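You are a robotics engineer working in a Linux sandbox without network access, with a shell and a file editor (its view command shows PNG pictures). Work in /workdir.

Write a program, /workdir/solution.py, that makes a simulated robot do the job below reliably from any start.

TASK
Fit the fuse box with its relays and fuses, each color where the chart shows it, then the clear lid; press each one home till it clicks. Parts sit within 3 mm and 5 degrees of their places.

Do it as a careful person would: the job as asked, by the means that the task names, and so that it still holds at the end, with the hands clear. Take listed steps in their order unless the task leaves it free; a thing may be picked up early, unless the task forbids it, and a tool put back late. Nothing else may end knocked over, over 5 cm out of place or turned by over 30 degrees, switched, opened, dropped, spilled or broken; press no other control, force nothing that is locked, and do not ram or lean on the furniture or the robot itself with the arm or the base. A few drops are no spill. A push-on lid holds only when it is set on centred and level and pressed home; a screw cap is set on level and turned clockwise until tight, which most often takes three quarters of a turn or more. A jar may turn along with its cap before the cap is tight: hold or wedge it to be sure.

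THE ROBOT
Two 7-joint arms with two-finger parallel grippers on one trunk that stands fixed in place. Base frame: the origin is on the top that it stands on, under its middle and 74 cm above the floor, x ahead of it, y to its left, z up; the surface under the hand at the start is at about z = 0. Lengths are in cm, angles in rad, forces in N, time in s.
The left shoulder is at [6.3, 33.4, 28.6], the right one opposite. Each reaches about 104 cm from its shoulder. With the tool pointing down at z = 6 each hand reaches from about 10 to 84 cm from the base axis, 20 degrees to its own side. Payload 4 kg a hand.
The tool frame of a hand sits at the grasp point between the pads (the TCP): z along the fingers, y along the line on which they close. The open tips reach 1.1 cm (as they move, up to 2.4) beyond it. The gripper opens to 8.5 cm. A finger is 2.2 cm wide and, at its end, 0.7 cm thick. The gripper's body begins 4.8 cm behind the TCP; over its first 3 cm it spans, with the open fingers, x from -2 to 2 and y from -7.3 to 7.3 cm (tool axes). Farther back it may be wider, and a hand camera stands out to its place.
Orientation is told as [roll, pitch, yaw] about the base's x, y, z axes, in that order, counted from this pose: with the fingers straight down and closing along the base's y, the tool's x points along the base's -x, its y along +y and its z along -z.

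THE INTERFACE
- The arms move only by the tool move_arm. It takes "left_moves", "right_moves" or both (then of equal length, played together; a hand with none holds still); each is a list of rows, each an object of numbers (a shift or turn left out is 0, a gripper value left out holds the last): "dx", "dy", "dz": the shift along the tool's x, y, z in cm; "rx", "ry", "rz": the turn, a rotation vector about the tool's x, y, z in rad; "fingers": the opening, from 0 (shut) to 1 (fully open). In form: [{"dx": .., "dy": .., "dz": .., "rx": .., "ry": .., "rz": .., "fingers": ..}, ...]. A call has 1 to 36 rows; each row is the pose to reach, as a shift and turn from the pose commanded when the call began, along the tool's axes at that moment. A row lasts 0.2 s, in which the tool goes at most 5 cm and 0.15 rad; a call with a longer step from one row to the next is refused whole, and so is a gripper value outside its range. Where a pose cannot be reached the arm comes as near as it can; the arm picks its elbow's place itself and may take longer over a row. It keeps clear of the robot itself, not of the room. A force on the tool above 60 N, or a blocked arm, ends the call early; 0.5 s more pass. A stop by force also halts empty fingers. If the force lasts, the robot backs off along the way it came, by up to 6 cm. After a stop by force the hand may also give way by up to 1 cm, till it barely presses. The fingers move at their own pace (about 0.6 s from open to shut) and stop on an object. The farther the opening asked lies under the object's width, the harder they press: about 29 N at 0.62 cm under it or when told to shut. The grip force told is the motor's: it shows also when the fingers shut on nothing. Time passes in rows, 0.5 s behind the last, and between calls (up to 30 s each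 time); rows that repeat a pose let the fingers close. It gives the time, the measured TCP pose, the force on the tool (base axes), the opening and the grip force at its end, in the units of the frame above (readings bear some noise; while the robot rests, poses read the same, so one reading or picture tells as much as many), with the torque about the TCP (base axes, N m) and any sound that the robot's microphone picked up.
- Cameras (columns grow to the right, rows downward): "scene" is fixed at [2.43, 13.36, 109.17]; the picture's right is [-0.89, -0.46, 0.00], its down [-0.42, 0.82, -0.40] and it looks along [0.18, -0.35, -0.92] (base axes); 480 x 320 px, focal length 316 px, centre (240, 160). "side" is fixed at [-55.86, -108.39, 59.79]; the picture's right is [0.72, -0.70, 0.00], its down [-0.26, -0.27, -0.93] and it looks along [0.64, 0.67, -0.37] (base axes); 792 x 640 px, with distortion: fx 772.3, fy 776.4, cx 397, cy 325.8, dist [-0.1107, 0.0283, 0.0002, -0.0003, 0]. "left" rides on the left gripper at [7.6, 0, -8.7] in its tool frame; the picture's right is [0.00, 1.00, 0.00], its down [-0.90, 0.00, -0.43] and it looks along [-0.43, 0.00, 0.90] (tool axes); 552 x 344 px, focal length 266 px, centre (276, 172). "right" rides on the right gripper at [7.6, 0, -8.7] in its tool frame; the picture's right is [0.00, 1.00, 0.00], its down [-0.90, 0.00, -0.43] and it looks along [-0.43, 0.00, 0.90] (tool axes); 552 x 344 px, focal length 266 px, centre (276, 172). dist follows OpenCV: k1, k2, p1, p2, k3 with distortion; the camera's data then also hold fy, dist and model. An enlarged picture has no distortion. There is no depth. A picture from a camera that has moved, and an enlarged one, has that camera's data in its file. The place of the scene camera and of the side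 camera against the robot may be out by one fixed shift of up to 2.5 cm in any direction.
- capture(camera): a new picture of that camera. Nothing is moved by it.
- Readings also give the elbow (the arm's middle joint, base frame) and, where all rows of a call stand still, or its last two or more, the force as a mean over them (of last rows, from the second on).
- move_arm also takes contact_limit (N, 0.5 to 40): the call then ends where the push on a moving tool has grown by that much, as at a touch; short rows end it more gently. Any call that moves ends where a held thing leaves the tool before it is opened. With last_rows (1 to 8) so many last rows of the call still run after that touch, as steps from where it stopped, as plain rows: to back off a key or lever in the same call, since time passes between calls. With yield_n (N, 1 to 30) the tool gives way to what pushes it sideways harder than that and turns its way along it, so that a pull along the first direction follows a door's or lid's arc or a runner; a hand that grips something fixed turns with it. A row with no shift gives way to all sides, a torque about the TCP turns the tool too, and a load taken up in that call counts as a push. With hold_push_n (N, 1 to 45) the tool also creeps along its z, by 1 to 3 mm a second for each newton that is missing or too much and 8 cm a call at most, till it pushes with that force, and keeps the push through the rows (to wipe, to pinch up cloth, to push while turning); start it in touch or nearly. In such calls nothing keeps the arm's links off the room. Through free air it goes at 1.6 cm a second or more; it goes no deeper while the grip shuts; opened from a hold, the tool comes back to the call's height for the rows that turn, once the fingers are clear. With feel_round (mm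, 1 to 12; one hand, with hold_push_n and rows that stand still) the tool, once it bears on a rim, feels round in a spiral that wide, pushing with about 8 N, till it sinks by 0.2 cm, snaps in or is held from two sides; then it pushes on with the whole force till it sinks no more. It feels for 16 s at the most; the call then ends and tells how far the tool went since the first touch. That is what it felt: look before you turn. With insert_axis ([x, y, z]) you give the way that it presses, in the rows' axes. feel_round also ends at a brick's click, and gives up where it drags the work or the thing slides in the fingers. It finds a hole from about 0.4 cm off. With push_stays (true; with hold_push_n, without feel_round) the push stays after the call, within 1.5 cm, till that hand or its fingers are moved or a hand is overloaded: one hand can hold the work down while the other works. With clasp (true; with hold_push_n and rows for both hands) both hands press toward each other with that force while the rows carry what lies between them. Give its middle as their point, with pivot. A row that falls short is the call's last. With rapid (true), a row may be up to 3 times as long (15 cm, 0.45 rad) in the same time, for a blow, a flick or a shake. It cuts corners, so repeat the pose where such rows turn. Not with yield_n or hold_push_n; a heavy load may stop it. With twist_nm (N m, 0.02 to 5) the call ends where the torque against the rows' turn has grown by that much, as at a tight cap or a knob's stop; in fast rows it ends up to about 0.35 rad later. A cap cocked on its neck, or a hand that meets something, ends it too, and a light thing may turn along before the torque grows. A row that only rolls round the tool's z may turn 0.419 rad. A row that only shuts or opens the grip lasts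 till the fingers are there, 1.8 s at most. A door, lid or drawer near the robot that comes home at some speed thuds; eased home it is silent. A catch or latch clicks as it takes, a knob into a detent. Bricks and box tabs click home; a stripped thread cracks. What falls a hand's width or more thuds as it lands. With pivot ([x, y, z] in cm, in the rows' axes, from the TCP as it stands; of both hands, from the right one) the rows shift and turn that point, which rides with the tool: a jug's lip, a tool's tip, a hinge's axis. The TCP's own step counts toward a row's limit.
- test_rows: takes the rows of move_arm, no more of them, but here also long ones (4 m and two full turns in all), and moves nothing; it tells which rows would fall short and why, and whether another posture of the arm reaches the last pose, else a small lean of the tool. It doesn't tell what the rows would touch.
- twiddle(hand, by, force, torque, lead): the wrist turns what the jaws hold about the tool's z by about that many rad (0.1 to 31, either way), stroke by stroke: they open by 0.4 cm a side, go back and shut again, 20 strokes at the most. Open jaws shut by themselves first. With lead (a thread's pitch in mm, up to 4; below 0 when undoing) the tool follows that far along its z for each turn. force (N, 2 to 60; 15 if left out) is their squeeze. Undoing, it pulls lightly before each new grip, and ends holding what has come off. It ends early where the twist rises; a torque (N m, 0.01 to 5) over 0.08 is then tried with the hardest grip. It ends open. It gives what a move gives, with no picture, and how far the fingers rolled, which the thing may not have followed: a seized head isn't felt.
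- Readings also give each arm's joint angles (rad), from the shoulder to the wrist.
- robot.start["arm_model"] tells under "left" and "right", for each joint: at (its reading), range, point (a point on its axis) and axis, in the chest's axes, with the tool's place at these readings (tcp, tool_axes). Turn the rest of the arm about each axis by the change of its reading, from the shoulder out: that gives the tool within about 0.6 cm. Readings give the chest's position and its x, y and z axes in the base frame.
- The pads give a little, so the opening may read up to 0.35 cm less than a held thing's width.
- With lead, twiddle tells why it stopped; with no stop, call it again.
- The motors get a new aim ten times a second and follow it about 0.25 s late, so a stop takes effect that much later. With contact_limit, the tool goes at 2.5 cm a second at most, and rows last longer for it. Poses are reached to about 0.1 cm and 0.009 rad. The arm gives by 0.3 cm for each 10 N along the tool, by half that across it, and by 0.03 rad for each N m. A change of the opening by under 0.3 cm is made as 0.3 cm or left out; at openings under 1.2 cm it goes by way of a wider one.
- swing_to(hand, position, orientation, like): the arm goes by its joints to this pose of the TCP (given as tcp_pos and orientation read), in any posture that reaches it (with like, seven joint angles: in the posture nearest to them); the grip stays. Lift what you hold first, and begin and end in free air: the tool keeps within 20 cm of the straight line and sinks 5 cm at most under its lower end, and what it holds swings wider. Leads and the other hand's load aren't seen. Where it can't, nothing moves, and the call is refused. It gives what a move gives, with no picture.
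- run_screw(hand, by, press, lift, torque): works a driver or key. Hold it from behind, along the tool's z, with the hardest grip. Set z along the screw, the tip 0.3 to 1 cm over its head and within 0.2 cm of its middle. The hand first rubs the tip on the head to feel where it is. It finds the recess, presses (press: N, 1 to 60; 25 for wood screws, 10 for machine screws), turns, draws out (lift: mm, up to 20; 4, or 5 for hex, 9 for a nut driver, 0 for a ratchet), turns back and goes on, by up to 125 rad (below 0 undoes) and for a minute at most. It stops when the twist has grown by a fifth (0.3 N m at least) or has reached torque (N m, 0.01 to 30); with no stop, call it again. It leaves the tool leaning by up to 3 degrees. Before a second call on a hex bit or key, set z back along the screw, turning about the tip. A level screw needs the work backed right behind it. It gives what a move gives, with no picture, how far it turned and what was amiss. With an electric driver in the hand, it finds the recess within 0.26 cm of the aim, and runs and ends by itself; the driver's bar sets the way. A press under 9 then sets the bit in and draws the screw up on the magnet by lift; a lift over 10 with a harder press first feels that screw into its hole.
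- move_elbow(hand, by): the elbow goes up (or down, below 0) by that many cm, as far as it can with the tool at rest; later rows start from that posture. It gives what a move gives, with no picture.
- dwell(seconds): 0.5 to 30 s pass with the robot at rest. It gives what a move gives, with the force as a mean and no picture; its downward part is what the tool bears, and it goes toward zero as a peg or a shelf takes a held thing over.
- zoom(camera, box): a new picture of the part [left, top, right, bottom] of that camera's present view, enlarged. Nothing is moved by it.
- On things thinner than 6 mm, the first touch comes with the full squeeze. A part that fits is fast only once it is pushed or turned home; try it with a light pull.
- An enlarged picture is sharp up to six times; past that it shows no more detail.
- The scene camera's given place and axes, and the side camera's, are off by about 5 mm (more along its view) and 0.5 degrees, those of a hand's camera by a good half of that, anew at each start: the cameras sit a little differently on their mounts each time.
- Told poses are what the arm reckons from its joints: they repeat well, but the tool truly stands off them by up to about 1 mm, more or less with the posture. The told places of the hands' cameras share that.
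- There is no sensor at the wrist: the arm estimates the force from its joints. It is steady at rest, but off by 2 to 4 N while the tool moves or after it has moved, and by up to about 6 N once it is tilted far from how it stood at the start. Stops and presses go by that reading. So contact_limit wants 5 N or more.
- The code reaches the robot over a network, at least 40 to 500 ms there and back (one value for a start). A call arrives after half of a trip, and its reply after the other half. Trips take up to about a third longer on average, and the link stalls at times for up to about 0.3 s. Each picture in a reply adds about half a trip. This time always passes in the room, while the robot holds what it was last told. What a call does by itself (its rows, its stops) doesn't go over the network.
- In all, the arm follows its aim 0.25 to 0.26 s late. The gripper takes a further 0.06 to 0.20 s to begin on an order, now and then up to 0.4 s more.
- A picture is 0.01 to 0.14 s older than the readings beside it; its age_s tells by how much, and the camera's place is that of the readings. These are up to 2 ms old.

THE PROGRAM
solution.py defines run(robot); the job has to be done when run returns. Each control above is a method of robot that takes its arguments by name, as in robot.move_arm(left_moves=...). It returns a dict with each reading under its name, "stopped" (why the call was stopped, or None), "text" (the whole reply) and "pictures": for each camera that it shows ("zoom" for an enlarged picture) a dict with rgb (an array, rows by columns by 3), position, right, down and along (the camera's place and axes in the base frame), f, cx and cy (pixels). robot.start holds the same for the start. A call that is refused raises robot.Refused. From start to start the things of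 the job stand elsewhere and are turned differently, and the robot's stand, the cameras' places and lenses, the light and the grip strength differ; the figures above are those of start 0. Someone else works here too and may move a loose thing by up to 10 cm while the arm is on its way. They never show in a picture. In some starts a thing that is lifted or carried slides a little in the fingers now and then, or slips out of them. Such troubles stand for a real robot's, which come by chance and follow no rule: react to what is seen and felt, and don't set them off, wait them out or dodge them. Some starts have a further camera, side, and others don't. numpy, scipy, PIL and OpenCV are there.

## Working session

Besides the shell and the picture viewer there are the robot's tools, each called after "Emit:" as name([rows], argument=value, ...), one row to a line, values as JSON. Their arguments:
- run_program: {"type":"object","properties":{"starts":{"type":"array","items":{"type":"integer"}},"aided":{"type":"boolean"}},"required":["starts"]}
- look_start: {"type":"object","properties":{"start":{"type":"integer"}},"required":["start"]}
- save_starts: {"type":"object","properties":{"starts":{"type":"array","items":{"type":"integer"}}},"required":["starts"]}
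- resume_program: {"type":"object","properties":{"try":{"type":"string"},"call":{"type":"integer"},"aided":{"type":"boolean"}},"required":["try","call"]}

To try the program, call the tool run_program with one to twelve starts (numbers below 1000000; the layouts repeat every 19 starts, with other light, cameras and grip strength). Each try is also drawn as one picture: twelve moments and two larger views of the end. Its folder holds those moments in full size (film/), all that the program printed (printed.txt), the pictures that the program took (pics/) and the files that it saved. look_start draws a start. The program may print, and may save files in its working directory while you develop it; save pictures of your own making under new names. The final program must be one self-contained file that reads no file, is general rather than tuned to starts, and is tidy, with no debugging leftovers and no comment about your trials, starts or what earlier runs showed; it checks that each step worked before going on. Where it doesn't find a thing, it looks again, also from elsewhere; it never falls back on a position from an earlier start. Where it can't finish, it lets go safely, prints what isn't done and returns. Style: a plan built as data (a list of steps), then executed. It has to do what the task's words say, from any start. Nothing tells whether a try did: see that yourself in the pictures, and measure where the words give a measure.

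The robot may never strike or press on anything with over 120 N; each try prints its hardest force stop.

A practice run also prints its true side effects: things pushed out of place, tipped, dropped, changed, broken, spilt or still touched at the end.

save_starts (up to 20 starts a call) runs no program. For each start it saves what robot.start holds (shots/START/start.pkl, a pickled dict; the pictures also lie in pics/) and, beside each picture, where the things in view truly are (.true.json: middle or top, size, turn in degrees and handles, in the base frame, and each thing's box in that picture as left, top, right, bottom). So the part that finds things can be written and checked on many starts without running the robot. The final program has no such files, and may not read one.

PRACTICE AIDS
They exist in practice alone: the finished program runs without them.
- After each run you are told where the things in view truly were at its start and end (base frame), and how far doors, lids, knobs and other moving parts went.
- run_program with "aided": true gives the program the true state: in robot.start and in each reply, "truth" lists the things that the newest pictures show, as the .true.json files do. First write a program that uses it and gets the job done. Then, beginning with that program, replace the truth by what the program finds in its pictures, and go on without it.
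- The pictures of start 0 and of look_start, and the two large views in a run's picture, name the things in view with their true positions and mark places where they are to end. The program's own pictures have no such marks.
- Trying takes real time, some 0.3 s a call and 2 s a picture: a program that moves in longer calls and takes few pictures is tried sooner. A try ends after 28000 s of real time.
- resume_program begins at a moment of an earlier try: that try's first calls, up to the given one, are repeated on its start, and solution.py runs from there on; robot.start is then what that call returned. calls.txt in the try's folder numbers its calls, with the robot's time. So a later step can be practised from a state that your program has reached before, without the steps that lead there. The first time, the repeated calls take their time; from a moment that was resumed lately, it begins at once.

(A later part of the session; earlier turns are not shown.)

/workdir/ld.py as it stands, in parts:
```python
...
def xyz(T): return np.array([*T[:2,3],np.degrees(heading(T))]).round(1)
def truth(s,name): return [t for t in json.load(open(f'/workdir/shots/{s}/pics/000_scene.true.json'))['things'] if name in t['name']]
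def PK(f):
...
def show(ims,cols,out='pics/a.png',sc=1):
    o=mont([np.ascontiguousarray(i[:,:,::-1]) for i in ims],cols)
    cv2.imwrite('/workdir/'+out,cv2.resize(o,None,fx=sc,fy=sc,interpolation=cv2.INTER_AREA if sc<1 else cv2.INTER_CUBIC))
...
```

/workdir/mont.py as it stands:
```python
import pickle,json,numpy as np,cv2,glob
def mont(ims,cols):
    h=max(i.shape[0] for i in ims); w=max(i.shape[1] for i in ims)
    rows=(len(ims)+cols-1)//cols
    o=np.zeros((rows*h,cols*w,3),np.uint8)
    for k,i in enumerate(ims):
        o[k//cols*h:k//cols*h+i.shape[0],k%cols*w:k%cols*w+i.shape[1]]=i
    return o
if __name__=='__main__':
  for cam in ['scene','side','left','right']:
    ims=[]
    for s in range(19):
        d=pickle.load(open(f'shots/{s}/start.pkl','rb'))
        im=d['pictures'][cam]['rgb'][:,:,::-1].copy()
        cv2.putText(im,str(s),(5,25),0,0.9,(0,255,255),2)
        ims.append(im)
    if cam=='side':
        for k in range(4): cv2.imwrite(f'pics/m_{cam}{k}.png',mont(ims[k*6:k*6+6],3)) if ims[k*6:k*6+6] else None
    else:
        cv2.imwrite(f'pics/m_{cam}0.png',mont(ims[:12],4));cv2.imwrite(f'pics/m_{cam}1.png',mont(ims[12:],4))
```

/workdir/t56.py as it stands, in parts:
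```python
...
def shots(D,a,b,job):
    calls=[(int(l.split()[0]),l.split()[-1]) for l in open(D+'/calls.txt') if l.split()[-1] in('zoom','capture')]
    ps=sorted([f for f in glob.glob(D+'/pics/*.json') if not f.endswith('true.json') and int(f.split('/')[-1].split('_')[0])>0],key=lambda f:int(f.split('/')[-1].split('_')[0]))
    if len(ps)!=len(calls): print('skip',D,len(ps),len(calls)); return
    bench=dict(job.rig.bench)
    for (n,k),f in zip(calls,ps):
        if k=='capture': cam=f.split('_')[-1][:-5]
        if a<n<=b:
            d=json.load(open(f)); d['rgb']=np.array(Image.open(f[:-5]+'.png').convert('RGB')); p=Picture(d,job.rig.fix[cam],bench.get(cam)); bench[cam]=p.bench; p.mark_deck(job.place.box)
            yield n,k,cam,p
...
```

Emit:
run_program(starts=[100,101,102,103,104,105,106,107,108,109,110,111])

```text
start 100: the program ran to its end; ended at 1728 s after 798 calls; force stops 0; side effects: none; picture: runs/027_start100/film.png
truly, at the start (base frame, cm): green fuse middle [14.0, 6.9, 0.7], turned -70.0 degrees; pink fuse middle [38.8, 12.8, 0.7], turned -61.0 degrees; red fuse middle [33.7, 12.7, 0.7], turned 171.0 degrees; blue fuse middle [15.0, -7.9, 0.7], turned 144.0 degrees; yellow fuse middle [15.7, 0.2, 0.7], turned 100.0 degrees; blue fuse middle [34.9, 1.6, 0.7], turned 25.0 degrees; pink fuse middle [52.2, 15.7, 0.7], turned -97.0 degrees; yellow fuse middle [34.4, -11.7, 0.7], turned 86.0 degrees; red fuse middle [62.1, 17.8, 0.7], turned 84.0 degrees; green fuse middle [26.3, 3.7, 0.7], turned -38.0 degrees; gray relay middle [61.2, 32.4, 1.2], turned -101.0 degrees; orange relay middle [88.1, 12.5, 1.2], turned 178.0 degrees; white relay middle [90.1, -5.6, 1.2], turned 122.0 degrees; gray relay middle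 [89.5, 19.9, 1.2], turned 31.0 degrees; clear lid middle [76.3, 2.2, 2.9], turned -93.0 degrees; fuse chart middle [46.2, -28.6, 13.3], turned 168.0 degrees
truly, at the end (base frame, cm): green fuse middle [44.8, 10.6, 4.2], turned -180.0 degrees; pink fuse middle [55.6, 10.6, 4.2], turned -180.0 degrees; red fuse middle [48.4, 10.6, 4.2], turned -180.0 degrees; blue fuse middle [59.2, 10.6, 4.2], turned -180.0 degrees; yellow fuse middle [52.0, 10.6, 4.2], turned -179.0 degrees; blue fuse middle [48.4, 6.2, 4.2], turned -180.0 degrees; pink fuse middle [55.6, 6.2, 4.2], turned -180.0 degrees; yellow fuse middle [44.8, 6.2, 4.2], turned -180.0 degrees; red fuse middle [52.0, 6.2, 4.2], turned -179.0 degrees; green fuse middle [59.2, 6.2, 4.2], turned -180.0 degrees; gray relay middle [59.2, 1.5, 4.8], turned 180.0 degrees; orange relay middle [54.4, 1.5, 4.8], turned -180.0 degrees; white relay middle [49.6, 1.5, 4.9], turned -180.0 degrees; gray relay middle [44.8, 1.5, 4.8], turned 180.0 degrees; clear lid middle [52.0, 6.0, 6.2], turned -180.0 degrees
fit socket 2: the fingers did not close on the orange relay
fit socket 2: the orange relay is not where it was
fit socket 4: the gray relay is not to be made out
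All parts and the lid have clicked home.

start 101: the program ran to its end; ended at 1767 s after 781 calls; force stops 0; side effects: none; picture: runs/027_start101/film.png
truly, at the start (base frame, cm): green fuse middle [15.7, -11.3, 0.7], turned 131.0 degrees; pink fuse middle [26.0, -14.7, 0.7], turned -15.0 degrees; red fuse middle [4.3, -9.5, 0.7], turned -83.0 degrees; blue fuse middle [22.1, -26.9, 0.7], turned -170.0 degrees; yellow fuse middle [25.0, -19.5, 0.7], turned 65.0 degrees; blue fuse middle [7.2, 12.0, 0.7], turned -69.0 degrees; pink fuse middle [31.3, -33.9, 0.7], turned -166.0 degrees; yellow fuse middle [-1.5, -11.1, 0.7], turned -118.0 degrees; red fuse middle [36.2, 0.1, 0.7], turned -179.0 degrees; green fuse middle [33.1, -17.6, 0.7], turned -148.0 degrees; gray relay middle [32.1, 16.6, 1.2], turned 60.0 degrees; orange relay middle [13.9, 11.5, 1.2], turned 98.0 degrees; white relay middle [6.5, 20.0, 1.2], turned -15.0 degrees; gray relay middle [13.6, 2.7, 1.2], turned -16.0 degrees; clear lid middle [43.0, 33.6, 2.9], turned 144.0 degrees; fuse chart middle [54.5, -9.0, 13.3], turned -76.0 degrees
truly, at the end (base frame, cm): green fuse middle [23.8, 9.2, 4.2], turned -90.0 degrees; pink fuse middle [23.8, 5.6, 4.2], turned -90.0 degrees; red fuse middle [19.4, -1.6, 4.2], turned -90.0 degrees; blue fuse middle [19.4, 9.2, 4.2], turned -90.0 degrees; yellow fuse middle [23.8, -5.2, 4.2], turned -90.0 degrees; blue fuse middle [23.8, -1.6, 4.2], turned -90.0 degrees; pink fuse middle [19.4, 5.6, 4.2], turned -90.0 degrees; yellow fuse middle [19.4, 2.0, 4.2], turned -90.0 degrees; red fuse middle [23.8, 2.0, 4.2], turned -90.0 degrees; green fuse middle [19.4, -5.2, 4.2], turned -91.0 degrees; gray relay middle [28.5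, -5.1, 4.9], turned -90.0 degrees; orange relay middle [28.5, 4.4, 4.8], turned -90.0 degrees; white relay middle [28.5, -0.4, 4.8], turned -90.0 degrees; gray relay middle [28.5, 9.2, 4.8], turned -90.0 degrees; clear lid middle [24.0, 2.0, 6.2], turned 90.0 degrees
fit socket 13: the red fuse is not as it was
All parts and the lid have clicked home.

start 102: the program ran to its end; ended at 1750 s after 755 calls; force stops 0; side effects: none; picture: runs/027_start102/film.png
truly, at the start (base frame, cm): green fuse middle [20.7, -52.0, 0.7], turned 83.0 degrees; pink fuse middle [32.2, -27.6, 0.7], turned 6.0 degrees; red fuse middle [27.7, -37.4, 0.7], turned -61.0 degrees; blue fuse middle [23.6, -30.4, 0.7], turned 96.0 degrees; yellow fuse middle [37.1, -30.7, 0.7], turned -84.0 degrees; blue fuse middle [7.2, -46.3, 0.7], turned 99.0 degrees; pink fuse middle [39.6, -45.9, 0.7], turned -27.0 degrees; yellow fuse middle [6.3, -17.6, 0.7], turned 3.0 degrees; red fuse middle [14.7, -40.0, 0.7], turned -61.0 degrees; green fuse middle [17.7, -21.8, 0.7], turned 100.0 degrees; gray relay middle [32.8, 8.6, 1.2], turned -127.0 degrees; orange relay middle [39.4, -10.5, 1.2], turned -137.0 degrees; white relay middle [36.6, -0.7, 1.2], turned 144.0 degrees; gray relay middle [3.1, 10.1, 1.2], turned -15.0 degrees; clear lid middle [48.7, 26.3, 2.9], turned 11.0 degrees; fuse chart middle [57.9, -14.0, 13.3], turned -104.0 degrees
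truly, at the end (base frame, cm): green fuse middle [19.4, -15.2, 4.2], turned -90.0 degrees; pink fuse middle [23.8, -4.4, 4.2], turned -90.0 degrees; red fuse middle [23.8, -8.0, 4.2], turned -90.0 degrees; blue fuse middle [23.8, -11.6, 4.2], turned -90.0 degrees; yellow fuse middle [19.4, -8.0, 4.2], turned -90.0 degrees; blue fuse middle [19.4, -0.8, 4.2], turned -90.0 degrees; pink fuse middle [19.4, -4.4, 4.2], turned -90.0 degrees; yellow fuse middle [23.8, -15.2, 4.2], turned -90.0 degrees; red fuse middle [19.4, -11.6, 4.2], turned -90.0 degrees; green fuse middle [23.8, -0.8, 4.2], turned -90.0 degrees; gray relay middle [28.5, -0.7, 4.9], turned -90.0 degrees; orange relay middle [28.5, -5.6, 4.8], turned -90.0 degrees; white relay middle [28.5, -10.4, 4.8], turned -90.0 degrees; gray relay middle [28.5, -15.2, 4.8], turned -90.0 degrees; clear lid middle [24.0, -8.0, 6.2], turned -90.0 degrees
All parts and the lid have clicked home.

start 103: the program ran to its end; ended at 1770 s after 874 calls; force stops 0; side effects: none; picture: runs/027_start103/film.png
truly, at the start (base frame, cm): green fuse middle [37.2, 30.6, 0.7], turned 176.0 degrees; pink fuse middle [29.3, -8.3, 0.7], turned 58.0 degrees; red fuse middle [1.0, 7.7, 0.7], turned 74.0 degrees; blue fuse middle [46.2, -7.6, 0.7], turned -84.0 degrees; yellow fuse middle [64.1, -3.1, 0.7], turned 90.0 degrees; blue fuse middle [36.6, -0.6, 0.7], turned -113.0 degrees; pink fuse middle [49.2, 22.2, 0.7], turned -139.0 degrees; yellow fuse middle [53.5, 27.9, 0.7], turned -179.0 degrees; red fuse middle [31.2, 11.8, 0.7], turned 138.0 degrees; green fuse middle [32.3, 5.5, 0.7], turned -80.0 degrees; gray relay middle [91.2, 17.3, 1.2], turned -176.0 degrees; orange relay middle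 [52.4, -8.5, 1.2], turned 84.0 degrees; white relay middle [57.8, 23.1, 1.2], turned 14.0 degrees; gray relay middle [74.8, 7.0, 1.2], turned -119.0 degrees; clear lid middle [82.3, -9.5, 2.9], turned -38.0 degrees; fuse chart middle [40.8, -27.0, 13.3], turned -178.0 degrees
truly, at the end (base frame, cm): green fuse middle [44.8, 10.6, 4.2], turned 180.0 degrees; pink fuse middle [55.6, 10.6, 4.2], turned -180.0 degrees; red fuse middle [48.4, 10.6, 4.2], turned 180.0 degrees; blue fuse middle [48.4, 6.2, 4.2], turned -180.0 degrees; yellow fuse middle [44.8, 6.2, 4.2], turned -180.0 degrees; blue fuse middle [59.2, 10.6, 4.2], turned -180.0 degrees; pink fuse middle [55.6, 6.2, 4.2], turned -180.0 degrees; yellow fuse middle [52.0, 10.6, 4.2], turned 0.0 degrees; red fuse middle [52.0, 6.2, 4.2], turned 180.0 degrees; green fuse middle [59.2, 6.2, 4.2], turned -180.0 degrees; gray relay middle [44.8, 1.5, 4.8], turned -180.0 degrees; orange relay middle [54.4, 1.5, 4.8], turned 180.0 degrees; white relay middle [49.6, 1.5, 4.8], turned 180.0 degrees; gray relay middle [59.2, 1.5, 4.9], turned -180.0 degrees; clear lid middle [52.0, 6.0, 6.2], turned 180.0 degrees; fuse chart middle [40.8, -27.0, 13.3], turned -178.0 degrees
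fit socket 2: the left hand did not get there: stopped (left hand): the held thing left the tool; the commanded pose is now the measured one
fit socket 12: the left hand did not get there: stopped (left hand): the held thing left the tool; the commanded pose is now the measured one
fit socket 12: the left hand did not get there: stopped in row 4 (left hand): the held thing left the tool; the commanded pose is now the measured one
fit socket 13: the left hand did not get there: it fell short
fit socket 13: the right hand did not get there: stopped in row 12 (right hand): the held thing left the tool; the commanded pose is now the measured one
All parts and the lid have clicked home.

start 104: the program ran to its end; ended at 1717 s after 727 calls; force stops 0; side effects: none; picture: runs/027_start104/film.png
truly, at the start (base frame, cm): green fuse middle [23.6, -8.6, 0.7], turned -118.0 degrees; pink fuse middle [35.2, -11.5, 0.7], turned 177.0 degrees; red fuse middle [29.1, 23.4, 0.7], turned 135.0 degrees; blue fuse middle [26.2, 6.8, 0.7], turned -61.0 degrees; yellow fuse middle [34.7, 6.8, 0.7], turned 74.0 degrees; blue fuse middle [7.9, 6.5, 0.7], turned 76.0 degrees; pink fuse middle [33.6, 1.0, 0.7], turned 0.0 degrees; yellow fuse middle [25.8, -3.9, 0.7], turned 96.0 degrees; red fuse middle [37.7, 16.6, 0.7], turned 81.0 degrees; green fuse middle [40.8, -5.9, 0.7], turned 116.0 degrees; gray relay middle [72.8, 18.3, 1.2], turned 110.0 degrees; orange relay middle [40.8, 24.2, 1.2], turned -26.0 degrees; white relay middle [81.9, 34.4, 1.2], turned 67.0 degrees; gray relay middle [58.2, -4.3, 1.2], turned 20.0 degrees; clear lid middle [87.6, -2.6, 2.9], turned 79.0 degrees; fuse chart middle [53.0, -27.7, 13.3], turned -173.0 degrees
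truly, at the end (base frame, cm): green fuse middle [44.8, 10.6, 4.2], turned 179.0 degrees; pink fuse middle [55.6, 10.6, 4.2], turned -180.0 degrees; red fuse middle [48.4, 10.6, 4.2], turned 180.0 degrees; blue fuse middle [48.4, 6.2, 4.2], turned 180.0 degrees; yellow fuse middle [44.8, 6.2, 4.2], turned 180.0 degrees; blue fuse middle [59.2, 10.6, 4.2], turned 180.0 degrees; pink fuse middle [55.6, 6.2, 4.2], turned 180.0 degrees; yellow fuse middle [52.0, 10.6, 4.2], turned 180.0 degrees; red fuse middle [52.0, 6.2, 4.2], turned 180.0 degrees; green fuse middle [59.2, 6.2, 4.2], turned 180.0 degrees; gray relay middle [44.8, 1.5, 4.8], turned -180.0 degrees; orange relay middle [54.4, 1.5, 4.9], turned 180.0 degrees; white relay middle [49.6, 1.5, 4.8], turned 180.0 degrees; gray relay middle [59.2, 1.5, 4.8], turned 180.0 degrees; clear lid middle [52.0, 6.0, 6.2], turned 0.0 degrees
All parts and the lid have clicked home.

start 105: the program ran to its end; ended at 1828 s after 910 calls; force stops 0; side effects: none; picture: runs/027_start105/film.png
truly, at the start (base frame, cm): green fuse middle [41.8, -5.1, 0.7], turned 98.0 degrees; pink fuse middle [27.4, 27.6, 0.7], turned -174.0 degrees; red fuse middle [28.0, -12.3, 0.7], turned -9.0 degrees; blue fuse middle [33.2, 9.0, 0.7], turned 149.0 degrees; yellow fuse middle [46.9, -8.1, 0.7], turned -28.0 degrees; blue fuse middle [16.6, 14.5, 0.7], turned -162.0 degrees; pink fuse middle [20.5, -0.2, 0.7], turned -67.0 degrees; yellow fuse middle [39.6, 17.1, 0.7], turned -30.0 degrees; red fuse middle [24.7, 0.4, 0.7], turned -176.0 degrees; green fuse middle [6.4, 12.1, 0.7], turned -91.0 degrees; gray relay middle [72.4, 23.3, 1.2], turned 30.0 degrees; orange relay middle [53.1, 21.9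, 1.2], turned 122.0 degrees; white relay middle [46.3, 26.5, 1.2], turned -136.0 degrees; gray relay middle [64.7, 15.3, 1.2], turned -85.0 degrees; clear lid middle [92.1, 4.8, 2.9], turned 30.0 degrees; fuse chart middle [56.9, -28.4, 13.3], turned 176.0 degrees
truly, at the end (base frame, cm): green fuse middle [59.2, 6.2, 4.2], turned -179.0 degrees; pink fuse middle [55.6, 10.6, 4.2], turned -179.0 degrees; red fuse middle [48.4, 10.6, 4.2], turned -179.0 degrees; blue fuse middle [48.4, 6.2, 4.2], turned -180.0 degrees; yellow fuse middle [52.0, 10.6, 4.2], turned -179.0 degrees; blue fuse middle [59.2, 10.6, 4.2], turned -180.0 degrees; pink fuse middle [55.6, 6.2, 4.2], turned -180.0 degrees; yellow fuse middle [44.8, 6.2, 4.2], turned -180.0 degrees; red fuse middle [52.0, 6.2, 4.2], turned 1.0 degrees; green fuse middle [44.8, 10.6, 4.2], turned -179.0 degrees; gray relay middle [44.8, 1.5, 4.8], turned -180.0 degrees; orange relay middle [54.4, 1.5, 4.8], turned -180.0 degrees; white relay middle [49.6, 1.5, 4.8], turned 180.0 degrees; gray relay middle [59.2, 1.5, 4.8], turned -180.0 degrees; clear lid middle [52.0, 6.0, 6.2], turned -180.0 degrees
fit socket 6: the left hand did not get there: stopped in row 16 (left hand): the held thing left the tool; the commanded pose is now the measured one
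fit socket 6: the pink fuse is not as it was
fit socket 7: the right hand did not get there: stopped (right hand): the held thing left the tool; the commanded pose is now the measured one
fit socket 10: the left hand did not get there: stopped (left hand): the held thing left the tool; the commanded pose is now the measured one
All parts and the lid have clicked home.

start 106: the program ran to its end; ended at 2168 s after 810 calls; force stops 0; side effects: none; picture: runs/027_start106/film.png
truly, at the start (base frame, cm): green fuse middle [27.2, -7.7, 0.7], turned -107.0 degrees; pink fuse middle [14.3, 2.4, 0.7], turned -176.0 degrees; red fuse middle [20.3, 9.7, 0.7], turned -73.0 degrees; blue fuse middle [43.7, -7.9, 0.7], turned -7.0 degrees; yellow fuse middle [35.0, -4.9, 0.7], turned 86.0 degrees; blue fuse middle [50.5, 17.3, 0.7], turned 86.0 degrees; pink fuse middle [31.2, 12.0, 0.7], turned 67.0 degrees; yellow fuse middle [27.7, 26.0, 0.7], turned -15.0 degrees; red fuse middle [9.9, 14.9, 0.7], turned -5.0 degrees; green fuse middle [22.1, 26.1, 0.7], turned -78.0 degrees; gray relay middle [87.3, 27.7, 1.2], turned -18.0 degrees; orange relay middle [56.9, 22.5, 1.2], turned -25.0 degrees; white relay middle [95.7, 6.0, 1.2], turned 72.0 degrees; gray relay middle [73.0, 17.0, 1.2], turned 29.0 degrees; clear lid middle [79.7, 1.0, 2.9], turned 99.0 degrees; fuse chart middle [46.1, -29.0, 13.3], turned 169.0 degrees
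truly, at the end (base frame, cm): green fuse middle [59.2, 6.2, 4.2], turned 180.0 degrees; pink fuse middle [55.6, 10.6, 4.2], turned 180.0 degrees; red fuse middle [52.0, 6.2, 4.2], turned -180.0 degrees; blue fuse middle [59.2, 10.6, 4.2], turned 180.0 degrees; yellow fuse middle [44.8, 6.2, 4.2], turned -180.0 degrees; blue fuse middle [48.4, 6.2, 4.2], turned 180.0 degrees; pink fuse middle [55.6, 6.2, 4.2], turned 180.0 degrees; yellow fuse middle [52.0, 10.6, 4.2], turned 180.0 degrees; red fuse middle [48.4, 10.6, 4.2], turned -180.0 degrees; green fuse middle [44.8, 10.6, 4.2], turned -180.0 degrees; gray relay middle [44.8, 1.5, 4.8], turned 180.0 degrees; orange relay middle [54.4, 1.5, 4.8], turned 180.0 degrees; white relay middle [49.6, 1.5, 4.8], turned -180.0 degrees; gray relay middle [59.2, 1.5, 4.8], turned 180.0 degrees; clear lid middle [52.0, 6.0, 6.2], turned 0.0 degrees
All parts and the lid have clicked home.

start 107: the program ran to its end; ended at 1845 s after 908 calls; force stops 0; side effects: none; picture: runs/027_start107/film.png
truly, at the start (base frame, cm): green fuse middle [27.0, 2.5, 0.7], turned 175.0 degrees; pink fuse middle [31.7, 3.4, 0.7], turned -108.0 degrees; red fuse middle [27.0, 8.8, 0.7], turned 88.0 degrees; blue fuse middle [51.4, 15.4, 0.7], turned -113.0 degrees; yellow fuse middle [34.2, 14.1, 0.7], turned 12.0 degrees; blue fuse middle [21.8, 3.4, 0.7], turned -135.0 degrees; pink fuse middle [43.2, -4.6, 0.7], turned 138.0 degrees; yellow fuse middle [11.4, 7.8, 0.7], turned -152.0 degrees; red fuse middle [34.7, -1.0, 0.7], turned 176.0 degrees; green fuse middle [36.3, 30.1, 0.7], turned -59.0 degrees; gray relay middle [63.1, -3.8, 1.2], turned -57.0 degrees; orange relay middle [48.1, 30.3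, 1.2], turned 17.0 degrees; white relay middle [72.3, 30.0, 1.2], turned 126.0 degrees; gray relay middle [61.0, 23.5, 1.2], turned 61.0 degrees; clear lid middle [84.8, -2.3, 2.9], turned 19.0 degrees; fuse chart middle [55.7, -25.5, 13.3], turned -177.0 degrees
truly, at the end (base frame, cm): green fuse middle [59.2, 6.2, 4.2], turned -180.0 degrees; pink fuse middle [55.6, 10.6, 4.2], turned -180.0 degrees; red fuse middle [48.4, 10.6, 4.2], turned -180.0 degrees; blue fuse middle [48.4, 6.2, 4.2], turned -180.0 degrees; yellow fuse middle [44.8, 6.2, 4.2], turned 180.0 degrees; blue fuse middle [59.2, 10.6, 4.2], turned 0.0 degrees; pink fuse middle [55.6, 6.2, 4.2], turned -180.0 degrees; yellow fuse middle [52.0, 10.6, 4.2], turned -180.0 degrees; red fuse middle [52.0, 6.2, 4.2], turned -180.0 degrees; green fuse middle [44.8, 10.6, 4.2], turned 180.0 degrees; gray relay middle [59.2, 1.5, 4.8], turned -180.0 degrees; orange relay middle [54.4, 1.5, 4.8], turned -180.0 degrees; white relay middle [49.6, 1.5, 4.8], turned 180.0 degrees; gray relay middle [44.8, 1.5, 4.8], turned 180.0 degrees; clear lid middle [52.0, 6.0, 6.2], turned 180.0 degrees
fit socket 8: the blue fuse is not as it was
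fit socket 10: the right hand did not get there: stopped (right hand): the held thing left the tool; the commanded pose is now the measured one
fit the lid: the right hand did not get there: stopped (right hand): the held thing left the tool; the commanded pose is now the measured one
fit the lid: the lid did not go into its socket
fit the lid: the left hand did not get there: stopped in row 7 (left hand): the held thing left the tool; the commanded pose is now the measured one
fit the lid: the left hand did not get there: stopped in row 4 (left hand): the held thing left the tool; the commanded pose is now the measured one
All parts and the lid have clicked home.

start 108: the program ran to its end; ended at 2492 s after 1093 calls; force stops 0; side effects: none; picture: runs/027_start108/film.png
truly, at the start (base frame, cm): green fuse middle [46.0, -13.0, 0.7], turned -14.0 degrees; pink fuse middle [40.1, -18.9, 0.7], turned -60.0 degrees; red fuse middle [22.0, -27.9, 0.7], turned 145.0 degrees; blue fuse middle [29.0, -35.1, 0.7], turned -99.0 degrees; yellow fuse middle [29.5, -29.7, 0.7], turned -126.0 degrees; blue fuse middle [33.6, -42.0, 0.7], turned -149.0 degrees; pink fuse middle [4.3, -21.7, 0.7], turned -114.0 degrees; yellow fuse middle [38.7, -52.6, 0.7], turned 176.0 degrees; red fuse middle [10.9, -45.6, 0.7], turned 26.0 degrees; green fuse middle [41.6, -23.2, 0.7], turned 67.0 degrees; gray relay middle [9.4, 21.3, 1.2], turned -62.0 degrees; orange relay middle [39.2, 5.5, 1.2], turned -170.0 degrees; white relay middle [23.1, 35.8, 1.2], turned 140.0 degrees; gray relay middle [18.3, 6.3, 1.2], turned -3.0 degrees; clear lid middle [41.6, 20.4, 2.9], turned -4.0 degrees; fuse chart middle [60.5, -12.3, 13.3], turned -91.0 degrees
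truly, at the end (base frame, cm): green fuse middle [28.8, -0.8, 4.2], turned -90.0 degrees; pink fuse middle [28.8, -4.4, 4.2], turned -90.0 degrees; red fuse middle [28.8, -8.0, 4.2], turned -90.0 degrees; blue fuse middle [28.8, -11.6, 4.2], turned -90.0 degrees; yellow fuse middle [28.8, -15.2, 4.2], turned -90.0 degrees; blue fuse middle [24.4, -0.8, 4.2], turned -90.0 degrees; pink fuse middle [24.4, -4.4, 4.2], turned -90.0 degrees; yellow fuse middle [24.4, -8.0, 4.2], turned -91.0 degrees; red fuse middle [24.4, -11.6, 4.2], turned -89.0 degrees; green fuse middle [24.4, -15.2, 4.2], turned -90.0 degrees; gray relay middle [33.5, -15.2, 4.8], turned 90.0 degrees; orange relay middle [33.5, -5.6, 4.8], turned 90.0 degrees; white relay middle [33.5, -10.4, 4.8], turned -90.0 degrees; gray relay middle [33.5, -0.7, 4.9], turned 90.0 degrees; clear lid middle [29.0, -8.0, 6.2], turned -90.0 degrees
fit socket 1: the left hand did not get there: stopped in row 7 (left hand): the held thing left the tool; the commanded pose is now the measured one
fit socket 1: the fingers did not close on the gray relay
fit socket 1: the gray relay is not where it was
fit socket 1: the right hand did not get there: stopped (right hand): the held thing left the tool; the commanded pose is now the measured one
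fit socket 1: the gray relay is not where it was
fit socket 1: the gray relay is not where it was
fit socket 2: the left hand did not get there: stopped (left hand): the held thing left the tool; the commanded pose is now the measured one
fit socket 2: the left hand did not get there: stopped in row 6 (left hand): the held thing left the tool; the commanded pose is now the measured one
fit socket 2: the left hand did not get there: stopped (left hand): the held thing left the tool; the commanded pose is now the measured one
fit socket 3: the white relay is not to be made out
fit socket 13: the left hand did not get there: stopped in row 10 (left hand): the held thing left the tool; the commanded pose is now the measured one
All parts and the lid have clicked home.

start 109: the program ran to its end; ended at 1726 s after 737 calls; force stops 0; side effects: none; picture: runs/027_start109/film.png
truly, at the start (base frame, cm): green fuse middle [43.8, 29.5, 0.7], turned -31.0 degrees; pink fuse middle [30.1, -8.3, 0.7], turned 153.0 degrees; red fuse middle [33.6, 8.9, 0.7], turned -22.0 degrees; blue fuse middle [20.0, 28.7, 0.7], turned 62.0 degrees; yellow fuse middle [30.7, 18.6, 0.7], turned -110.0 degrees; blue fuse middle [48.1, -5.3, 0.7], turned 104.0 degrees; pink fuse middle [35.5, -9.2, 0.7], turned -25.0 degrees; yellow fuse middle [37.8, -3.5, 0.7], turned 96.0 degrees; red fuse middle [27.8, 1.4, 0.7], turned 95.0 degrees; green fuse middle [38.8, 12.0, 0.7], turned -78.0 degrees; gray relay middle [73.6, 10.9, 1.2], turned 140.0 degrees; orange relay middle [60.6, -7.6, 1.2], turned -166.0 degrees; white relay middle [70.8, -1.5, 1.2], turned 84.0 degrees; gray relay middle [52.3, 16.6, 1.2], turned 162.0 degrees; clear lid middle [90.9, 3.5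, 2.9], turned -23.0 degrees; fuse chart middle [44.1, -26.7, 13.3], turned 172.0 degrees
truly, at the end (base frame, cm): green fuse middle [44.8, 10.6, 4.2], turned -180.0 degrees; pink fuse middle [55.6, 10.6, 4.2], turned -180.0 degrees; red fuse middle [52.0, 6.2, 4.2], turned 180.0 degrees; blue fuse middle [59.2, 10.6, 4.2], turned 180.0 degrees; yellow fuse middle [52.0, 10.6, 4.2], turned -180.0 degrees; blue fuse middle [48.4, 6.2, 4.2], turned 180.0 degrees; pink fuse middle [55.6, 6.2, 4.2], turned -180.0 degrees; yellow fuse middle [44.8, 6.2, 4.2], turned 180.0 degrees; red fuse middle [48.4, 10.6, 4.2], turned 180.0 degrees; green fuse middle [59.2, 6.2, 4.2], turned -180.0 degrees; gray relay middle [44.8, 1.5, 4.8], turned 180.0 degrees; orange relay middle [54.4, 1.5, 4.8], turned -180.0 degrees; white relay middle [49.6, 1.5, 4.8], turned 180.0 degrees; gray relay middle [59.2, 1.5, 4.8], turned -180.0 degrees; clear lid middle [52.0, 6.0, 6.2], turned 180.0 degrees
fit socket 10: the blue fuse is not where it was
All parts and the lid have clicked home.

start 110: the program ran to its end; ended at 1739 s after 767 calls; force stops 0; side effects: none; picture: runs/027_start110/film.png
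truly, at the start (base frame, cm): green fuse middle [9.1, -4.1, 0.7], turned 177.0 degrees; pink fuse middle [42.4, 8.3, 0.7], turned 123.0 degrees; red fuse middle [9.5, -18.8, 0.7], turned 19.0 degrees; blue fuse middle [45.8, 2.8, 0.7], turned -178.0 degrees; yellow fuse middle [41.8, 20.1, 0.7], turned 154.0 degrees; blue fuse middle [32.1, -34.4, 0.7], turned -72.0 degrees; pink fuse middle [35.9, -8.7, 0.7], turned -142.0 degrees; yellow fuse middle [37.5, 2.6, 0.7], turned -32.0 degrees; red fuse middle [23.0, -10.7, 0.7], turned -30.0 degrees; green fuse middle [21.7, -3.0, 0.7], turned -153.0 degrees; gray relay middle [15.4, 37.1, 1.2], turned 41.0 degrees; orange relay middle [10.8, 13.9, 1.2], turned -66.0 degrees; white relay middle [40.3, 40.7, 1.2], turned -109.0 degrees; gray relay middle [45.3, 27.2, 1.2], turned -118.0 degrees; clear lid middle [39.0, 57.7, 2.9], turned 118.0 degrees; fuse chart middle [63.1, 6.5, 13.3], turned -100.0 degrees
truly, at the end (base frame, cm): green fuse middle [24.4, 9.8, 4.2], turned -90.0 degrees; pink fuse middle [28.8, 20.6, 4.2], turned -90.0 degrees; red fuse middle [24.4, 13.4, 4.2], turned -90.0 degrees; blue fuse middle [28.8, 13.4, 4.2], turned -91.0 degrees; yellow fuse middle [28.8, 9.8, 4.2], turned -90.0 degrees; blue fuse middle [24.4, 24.2, 4.2], turned -91.0 degrees; pink fuse middle [24.4, 20.6, 4.2], turned 89.0 degrees; yellow fuse middle [24.4, 17.0, 4.2], turned -90.0 degrees; red fuse middle [28.8, 17.0, 4.2], turned -90.0 degrees; green fuse middle [28.8, 24.2, 4.2], turned -91.0 degrees; gray relay middle [33.5, 9.8, 4.8], turned -90.0 degrees; orange relay middle [33.5, 19.4, 4.8], turned -90.0 degrees; white relay middle [33.5, 14.6, 4.8], turned -90.0 degrees; gray relay middle [33.5, 24.2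, 4.8], turned -90.0 degrees; clear lid middle [29.0, 17.0, 6.2], turned 90.0 degrees
fit socket 6: the pink fuse is not as it was
All parts and the lid have clicked home.

start 111: the program ran to its end; ended at 2006 s after 860 calls; force stops 0; side effects: none; picture: runs/027_start111/film.png
truly, at the start (base frame, cm): green fuse middle [12.4, -8.4, 0.7], turned 60.0 degrees; pink fuse middle [0.8, -26.5, 0.7], turned 30.0 degrees; red fuse middle [25.8, -52.8, 0.7], turned 123.0 degrees; blue fuse middle [15.6, -31.0, 0.7], turned -5.0 degrees; yellow fuse middle [13.0, -36.6, 0.7], turned -34.0 degrees; blue fuse middle [24.0, -34.9, 0.7], turned -145.0 degrees; pink fuse middle [32.7, -25.1, 0.7], turned 82.0 degrees; yellow fuse middle [36.5, -11.5, 0.7], turned 37.0 degrees; red fuse middle [26.7, -47.4, 0.7], turned -178.0 degrees; green fuse middle [13.5, -21.7, 0.7], turned 12.0 degrees; gray relay middle [18.4, 17.1, 1.2], turned -164.0 degrees; orange relay middle [20.1, 39.5, 1.2], turned -1.0 degrees; white relay middle [3.9, 15.7, 1.2], turned 3.0 degrees; gray relay middle [12.0, -15.7, 1.2], turned -86.0 degrees; clear lid middle [40.4, 24.3, 2.9], turned 149.0 degrees; fuse chart middle [58.5, -12.3, 13.3], turned -104.0 degrees
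truly, at the end (base frame, cm): green fuse middle [23.8, -0.8, 4.2], turned -91.0 degrees; pink fuse middle [23.8, -4.4, 4.2], turned -90.0 degrees; red fuse middle [19.4, -11.6, 4.2], turned -90.0 degrees; blue fuse middle [23.8, -11.6, 4.2], turned -91.0 degrees; yellow fuse middle [19.4, -8.0, 4.2], turned -90.0 degrees; blue fuse middle [19.4, -0.8, 4.2], turned -91.0 degrees; pink fuse middle [19.4, -4.4, 4.2], turned -90.0 degrees; yellow fuse middle [23.8, -15.2, 4.2], turned -90.0 degrees; red fuse middle [23.8, -8.0, 4.2], turned -90.0 degrees; green fuse middle [19.4, -15.2, 4.2], turned -90.0 degrees; gray relay middle [28.5, -15.2, 4.8], turned -90.0 degrees; orange relay middle [28.5, -5.6, 4.8], turned -90.0 degrees; white relay middle [28.5, -10.4, 4.8], turned -90.0 degrees; gray relay middle [28.5, -0.8, 4.8], turned -90.0 degrees; clear lid middle [24.0, -8.0, 6.2], turned 90.0 degrees
fit socket 6: the fingers met something above the pink fuse
fit socket 6: the fingers met something above the pink fuse
fit socket 6: the fingers met something above the pink fuse
fit socket 12: the yellow fuse is not to be made out
All parts and the lid have clicked home.
```

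View /workdir/runs/027_start111/film.png

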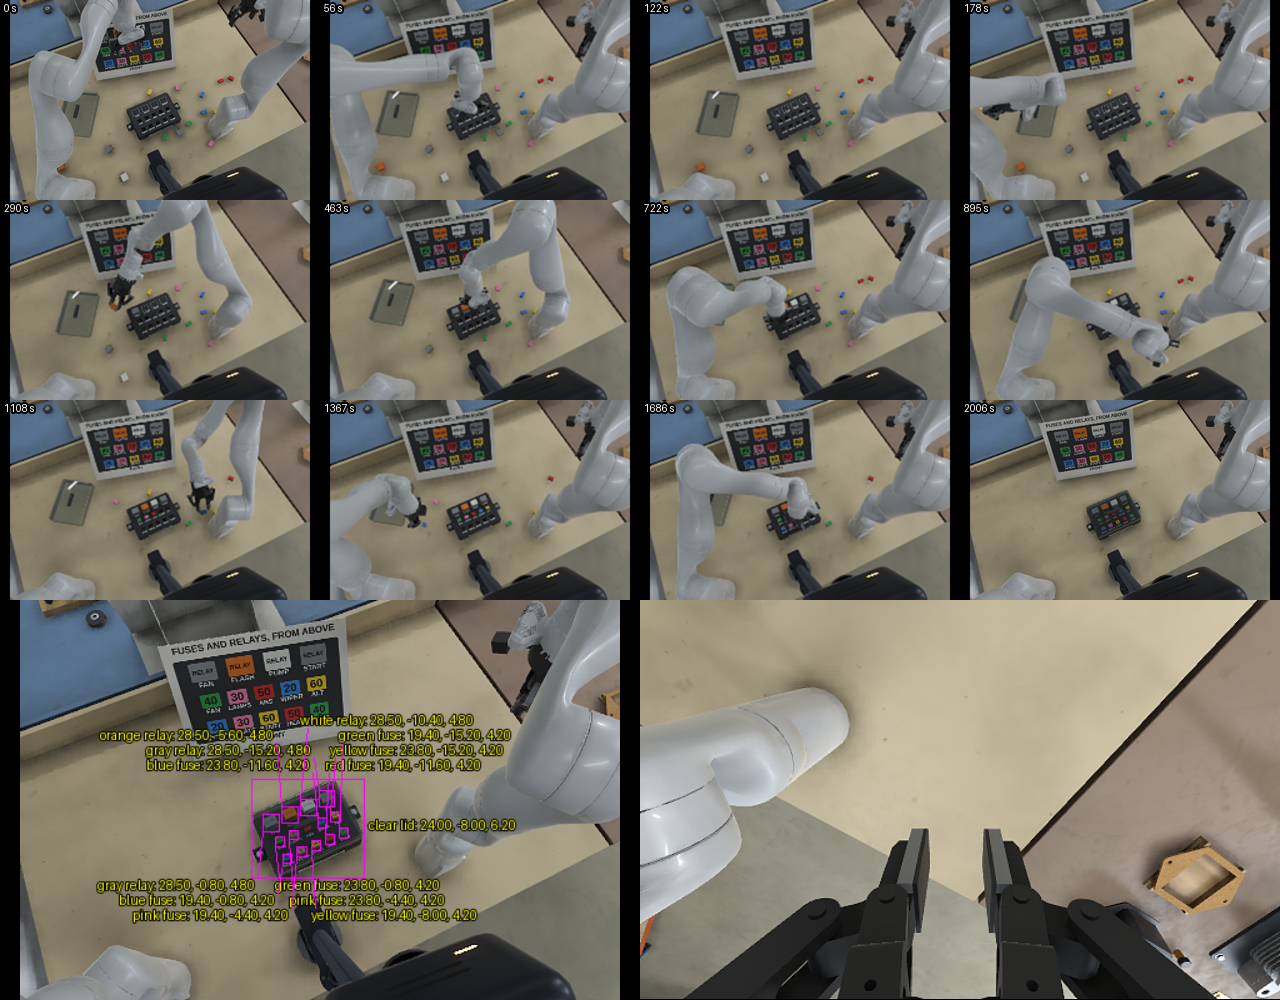

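```bash
cd /workdir; grep -h "met something\|fell short" runs/02[3-6]*/log.txt | sed 's/.*PRINT//' | sort | uniq -c; grep -l "met something" runs/02[3-6]*/log.txt; grep -n -B8 -A3 "met something" runs/025_start73/log.txt runs/026_start92/log.txt runs/023_start54/log.txt 2>/dev/null | cut -c1-220 | head -60; ls runs/027_start111; sed -n 255,330p runs/027_start111/calls.txt | awk '{printf "%s %s %s; ", $1,$2,$4}'
```

```text
      2  fit socket 13: the left hand did not get there: it fell short
      2  fit socket 1: the fingers met something above the gray relay
      1  fit socket 9: the left hand met something on its way down
      1  fit the lid: the fingers met something above the lid
runs/023_start46/log.txt
runs/023_start55/log.txt
runs/023_start56/log.txt
runs/024_start60/log.txt
calls.txt
film
film.png
pics
printed.txt
solution.py
255 604.0 capture; 256 604.3 zoom; 257 606.3 move_arm; 258 609.0 swing_to; 259 611.7 swing_to; 260 616.8 swing_to; 261 621.7 swing_to; 262 621.9 capture; 263 622.3 zoom; 264 626.5 move_arm; 265 628.0 move_arm; 266 629.3 move_arm; 267 631.0 move_arm; 268 634.0 swing_to; 269 635.2 swing_to; 270 635.4 capture; 271 639.4 move_arm; 272 643.4 move_arm; 273 644.8 move_arm; 274 646.5 move_arm; 275 649.4 move_arm; 276 662.6 swing_to; 277 662.8 capture; 278 663.1 zoom; 279 667.4 move_arm; 280 668.8 move_arm; 281 670.1 move_arm; 282 671.8 move_arm; 283 673.4 swing_to; 284 680.4 swing_to; 285 680.6 capture; 286 684.7 move_arm; 287 688.8 move_arm; 288 690.0 move_arm; 289 691.9 move_arm; 290 693.5 move_arm; 291 696.2 swing_to; 292 696.4 capture; 293 696.8 zoom; 294 701.2 move_arm; 295 702.6 move_arm; 296 704.1 move_arm; 297 705.8 move_arm; 298 713.7 swing_to; 299 713.9 capture; 300 714.2 zoom; 301 718.5 move_arm; 302 721.6 move_arm; 303 725.6 move_arm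; 304 726.8 move_arm; 305 728.5 move_arm; 306 733.7 swing_to; 307 733.9 capture; 308 734.3 zoom; 309 737.2 move_arm; 310 742.0 swing_to; 311 742.1 capture; 312 742.6 zoom; 313 746.9 move_arm; 314 748.4 move_arm; 315 749.9 move_arm; 316 751.6 move_arm; 317 754.8 swing_to; 318 755.0 capture; 319 759.0 move_arm; 320 762.7 move_arm; 321 764.0 move_arm; 322 765.6 move_arm; 323 768.0 move_arm; 324 770.9 swing_to; 325 771.1 capture; 326 771.4 zoom; 327 775.9 move_arm; 328 777.4 move_arm; 329 778.7 move_arm; 330 780.4 move_arm; 
```

```bash
cd /workdir && sed -n 335,420p runs/027_start111/calls.txt | awk '{printf "%s %s %s; ", $1,$2,$4}'; cat > t60.py <<'E'
from ld import *
D='runs/027_start111'
calls=[(int(l.split()[0]),float(l.split()[1]),l.split()[-1]) for l in open(D+'/calls.txt') if l.split()[-1] in('zoom','capture')]
ps=sorted([f for f in glob.glob(D+'/pics/*.json') if not f.endswith('true.json') and int(f.split('/')[-1].split('_')[0])>0],key=lambda f:int(f.split('/')[-1].split('_')[0]))
ims=[]
for (n,t,k),f in zip(calls,ps):
    if 815<t<960 and len(ims)<16:
        im=cv2.imread(f[:-5]+'.png')[:,:,::-1].copy(); cv2.putText(im,f'{n} {t:.0f}',(5,25),0,.8,(255,0,0),2); ims.append(im)
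show(ims,4,sc=.62)
E
python3 t60.py
```

```text
335 788.5 capture; 336 788.8 zoom; 337 791.5 move_arm; 338 798.0 swing_to; 339 798.2 capture; 340 798.6 zoom; 341 802.9 move_arm; 342 804.3 move_arm; 343 805.7 move_arm; 344 806.9 move_arm; 345 808.6 move_arm; 346 814.1 swing_to; 347 814.3 capture; 348 814.7 zoom; 349 819.3 swing_to; 350 819.5 capture; 351 819.8 zoom; 352 822.9 swing_to; 353 823.1 capture; 354 823.4 zoom; 355 826.5 swing_to; 356 826.6 capture; 357 826.9 zoom; 358 832.8 swing_to; 359 833.0 capture; 360 833.6 zoom; 361 836.3 move_arm; 362 842.1 swing_to; 363 842.3 capture; 364 842.7 zoom; 365 847.0 move_arm; 366 848.7 move_arm; 367 850.0 move_arm; 368 851.2 move_arm; 369 853.1 move_arm; 370 860.0 swing_to; 371 861.5 swing_to; 372 861.7 capture; 373 862.1 zoom; 374 866.1 swing_to; 375 870.1 swing_to; 376 874.1 swing_to; 377 874.3 capture; 378 874.6 zoom; 379 879.6 move_arm; 380 882.1 swing_to; 381 882.3 capture; 382 882.6 zoom; 383 887.0 move_arm; 384 888.4 move_arm; 385 889.7 move_arm; 386 891.4 move_arm; 387 895.1 swing_to; 388 899.1 swing_to; 389 903.1 swing_to; 390 907.9 swing_to; 391 908.1 capture; 392 912.2 move_arm; 393 916.2 move_arm; 394 917.4 move_arm; 395 919.3 move_arm; 396 921.7 move_arm; 397 927.2 swing_to; 398 927.4 capture; 399 927.7 zoom; 400 932.1 move_arm; 401 933.6 move_arm; 402 935.0 move_arm; 403 936.7 move_arm; 404 938.0 swing_to; 405 941.2 swing_to; 406 944.6 swing_to; 407 944.7 capture; 408 948.6 move_arm; 409 952.5 move_arm; 410 953.8 move_arm; 411 955.5 move_arm; 412 957.0 move_arm; 413 959.6 swing_to; 414 959.8 capture; 415 960.2 zoom; 416 964.6 move_arm; 417 966.0 move_arm; 418 967.5 move_arm; 419 969.2 move_arm; 420 977.1 swing_to; 
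```

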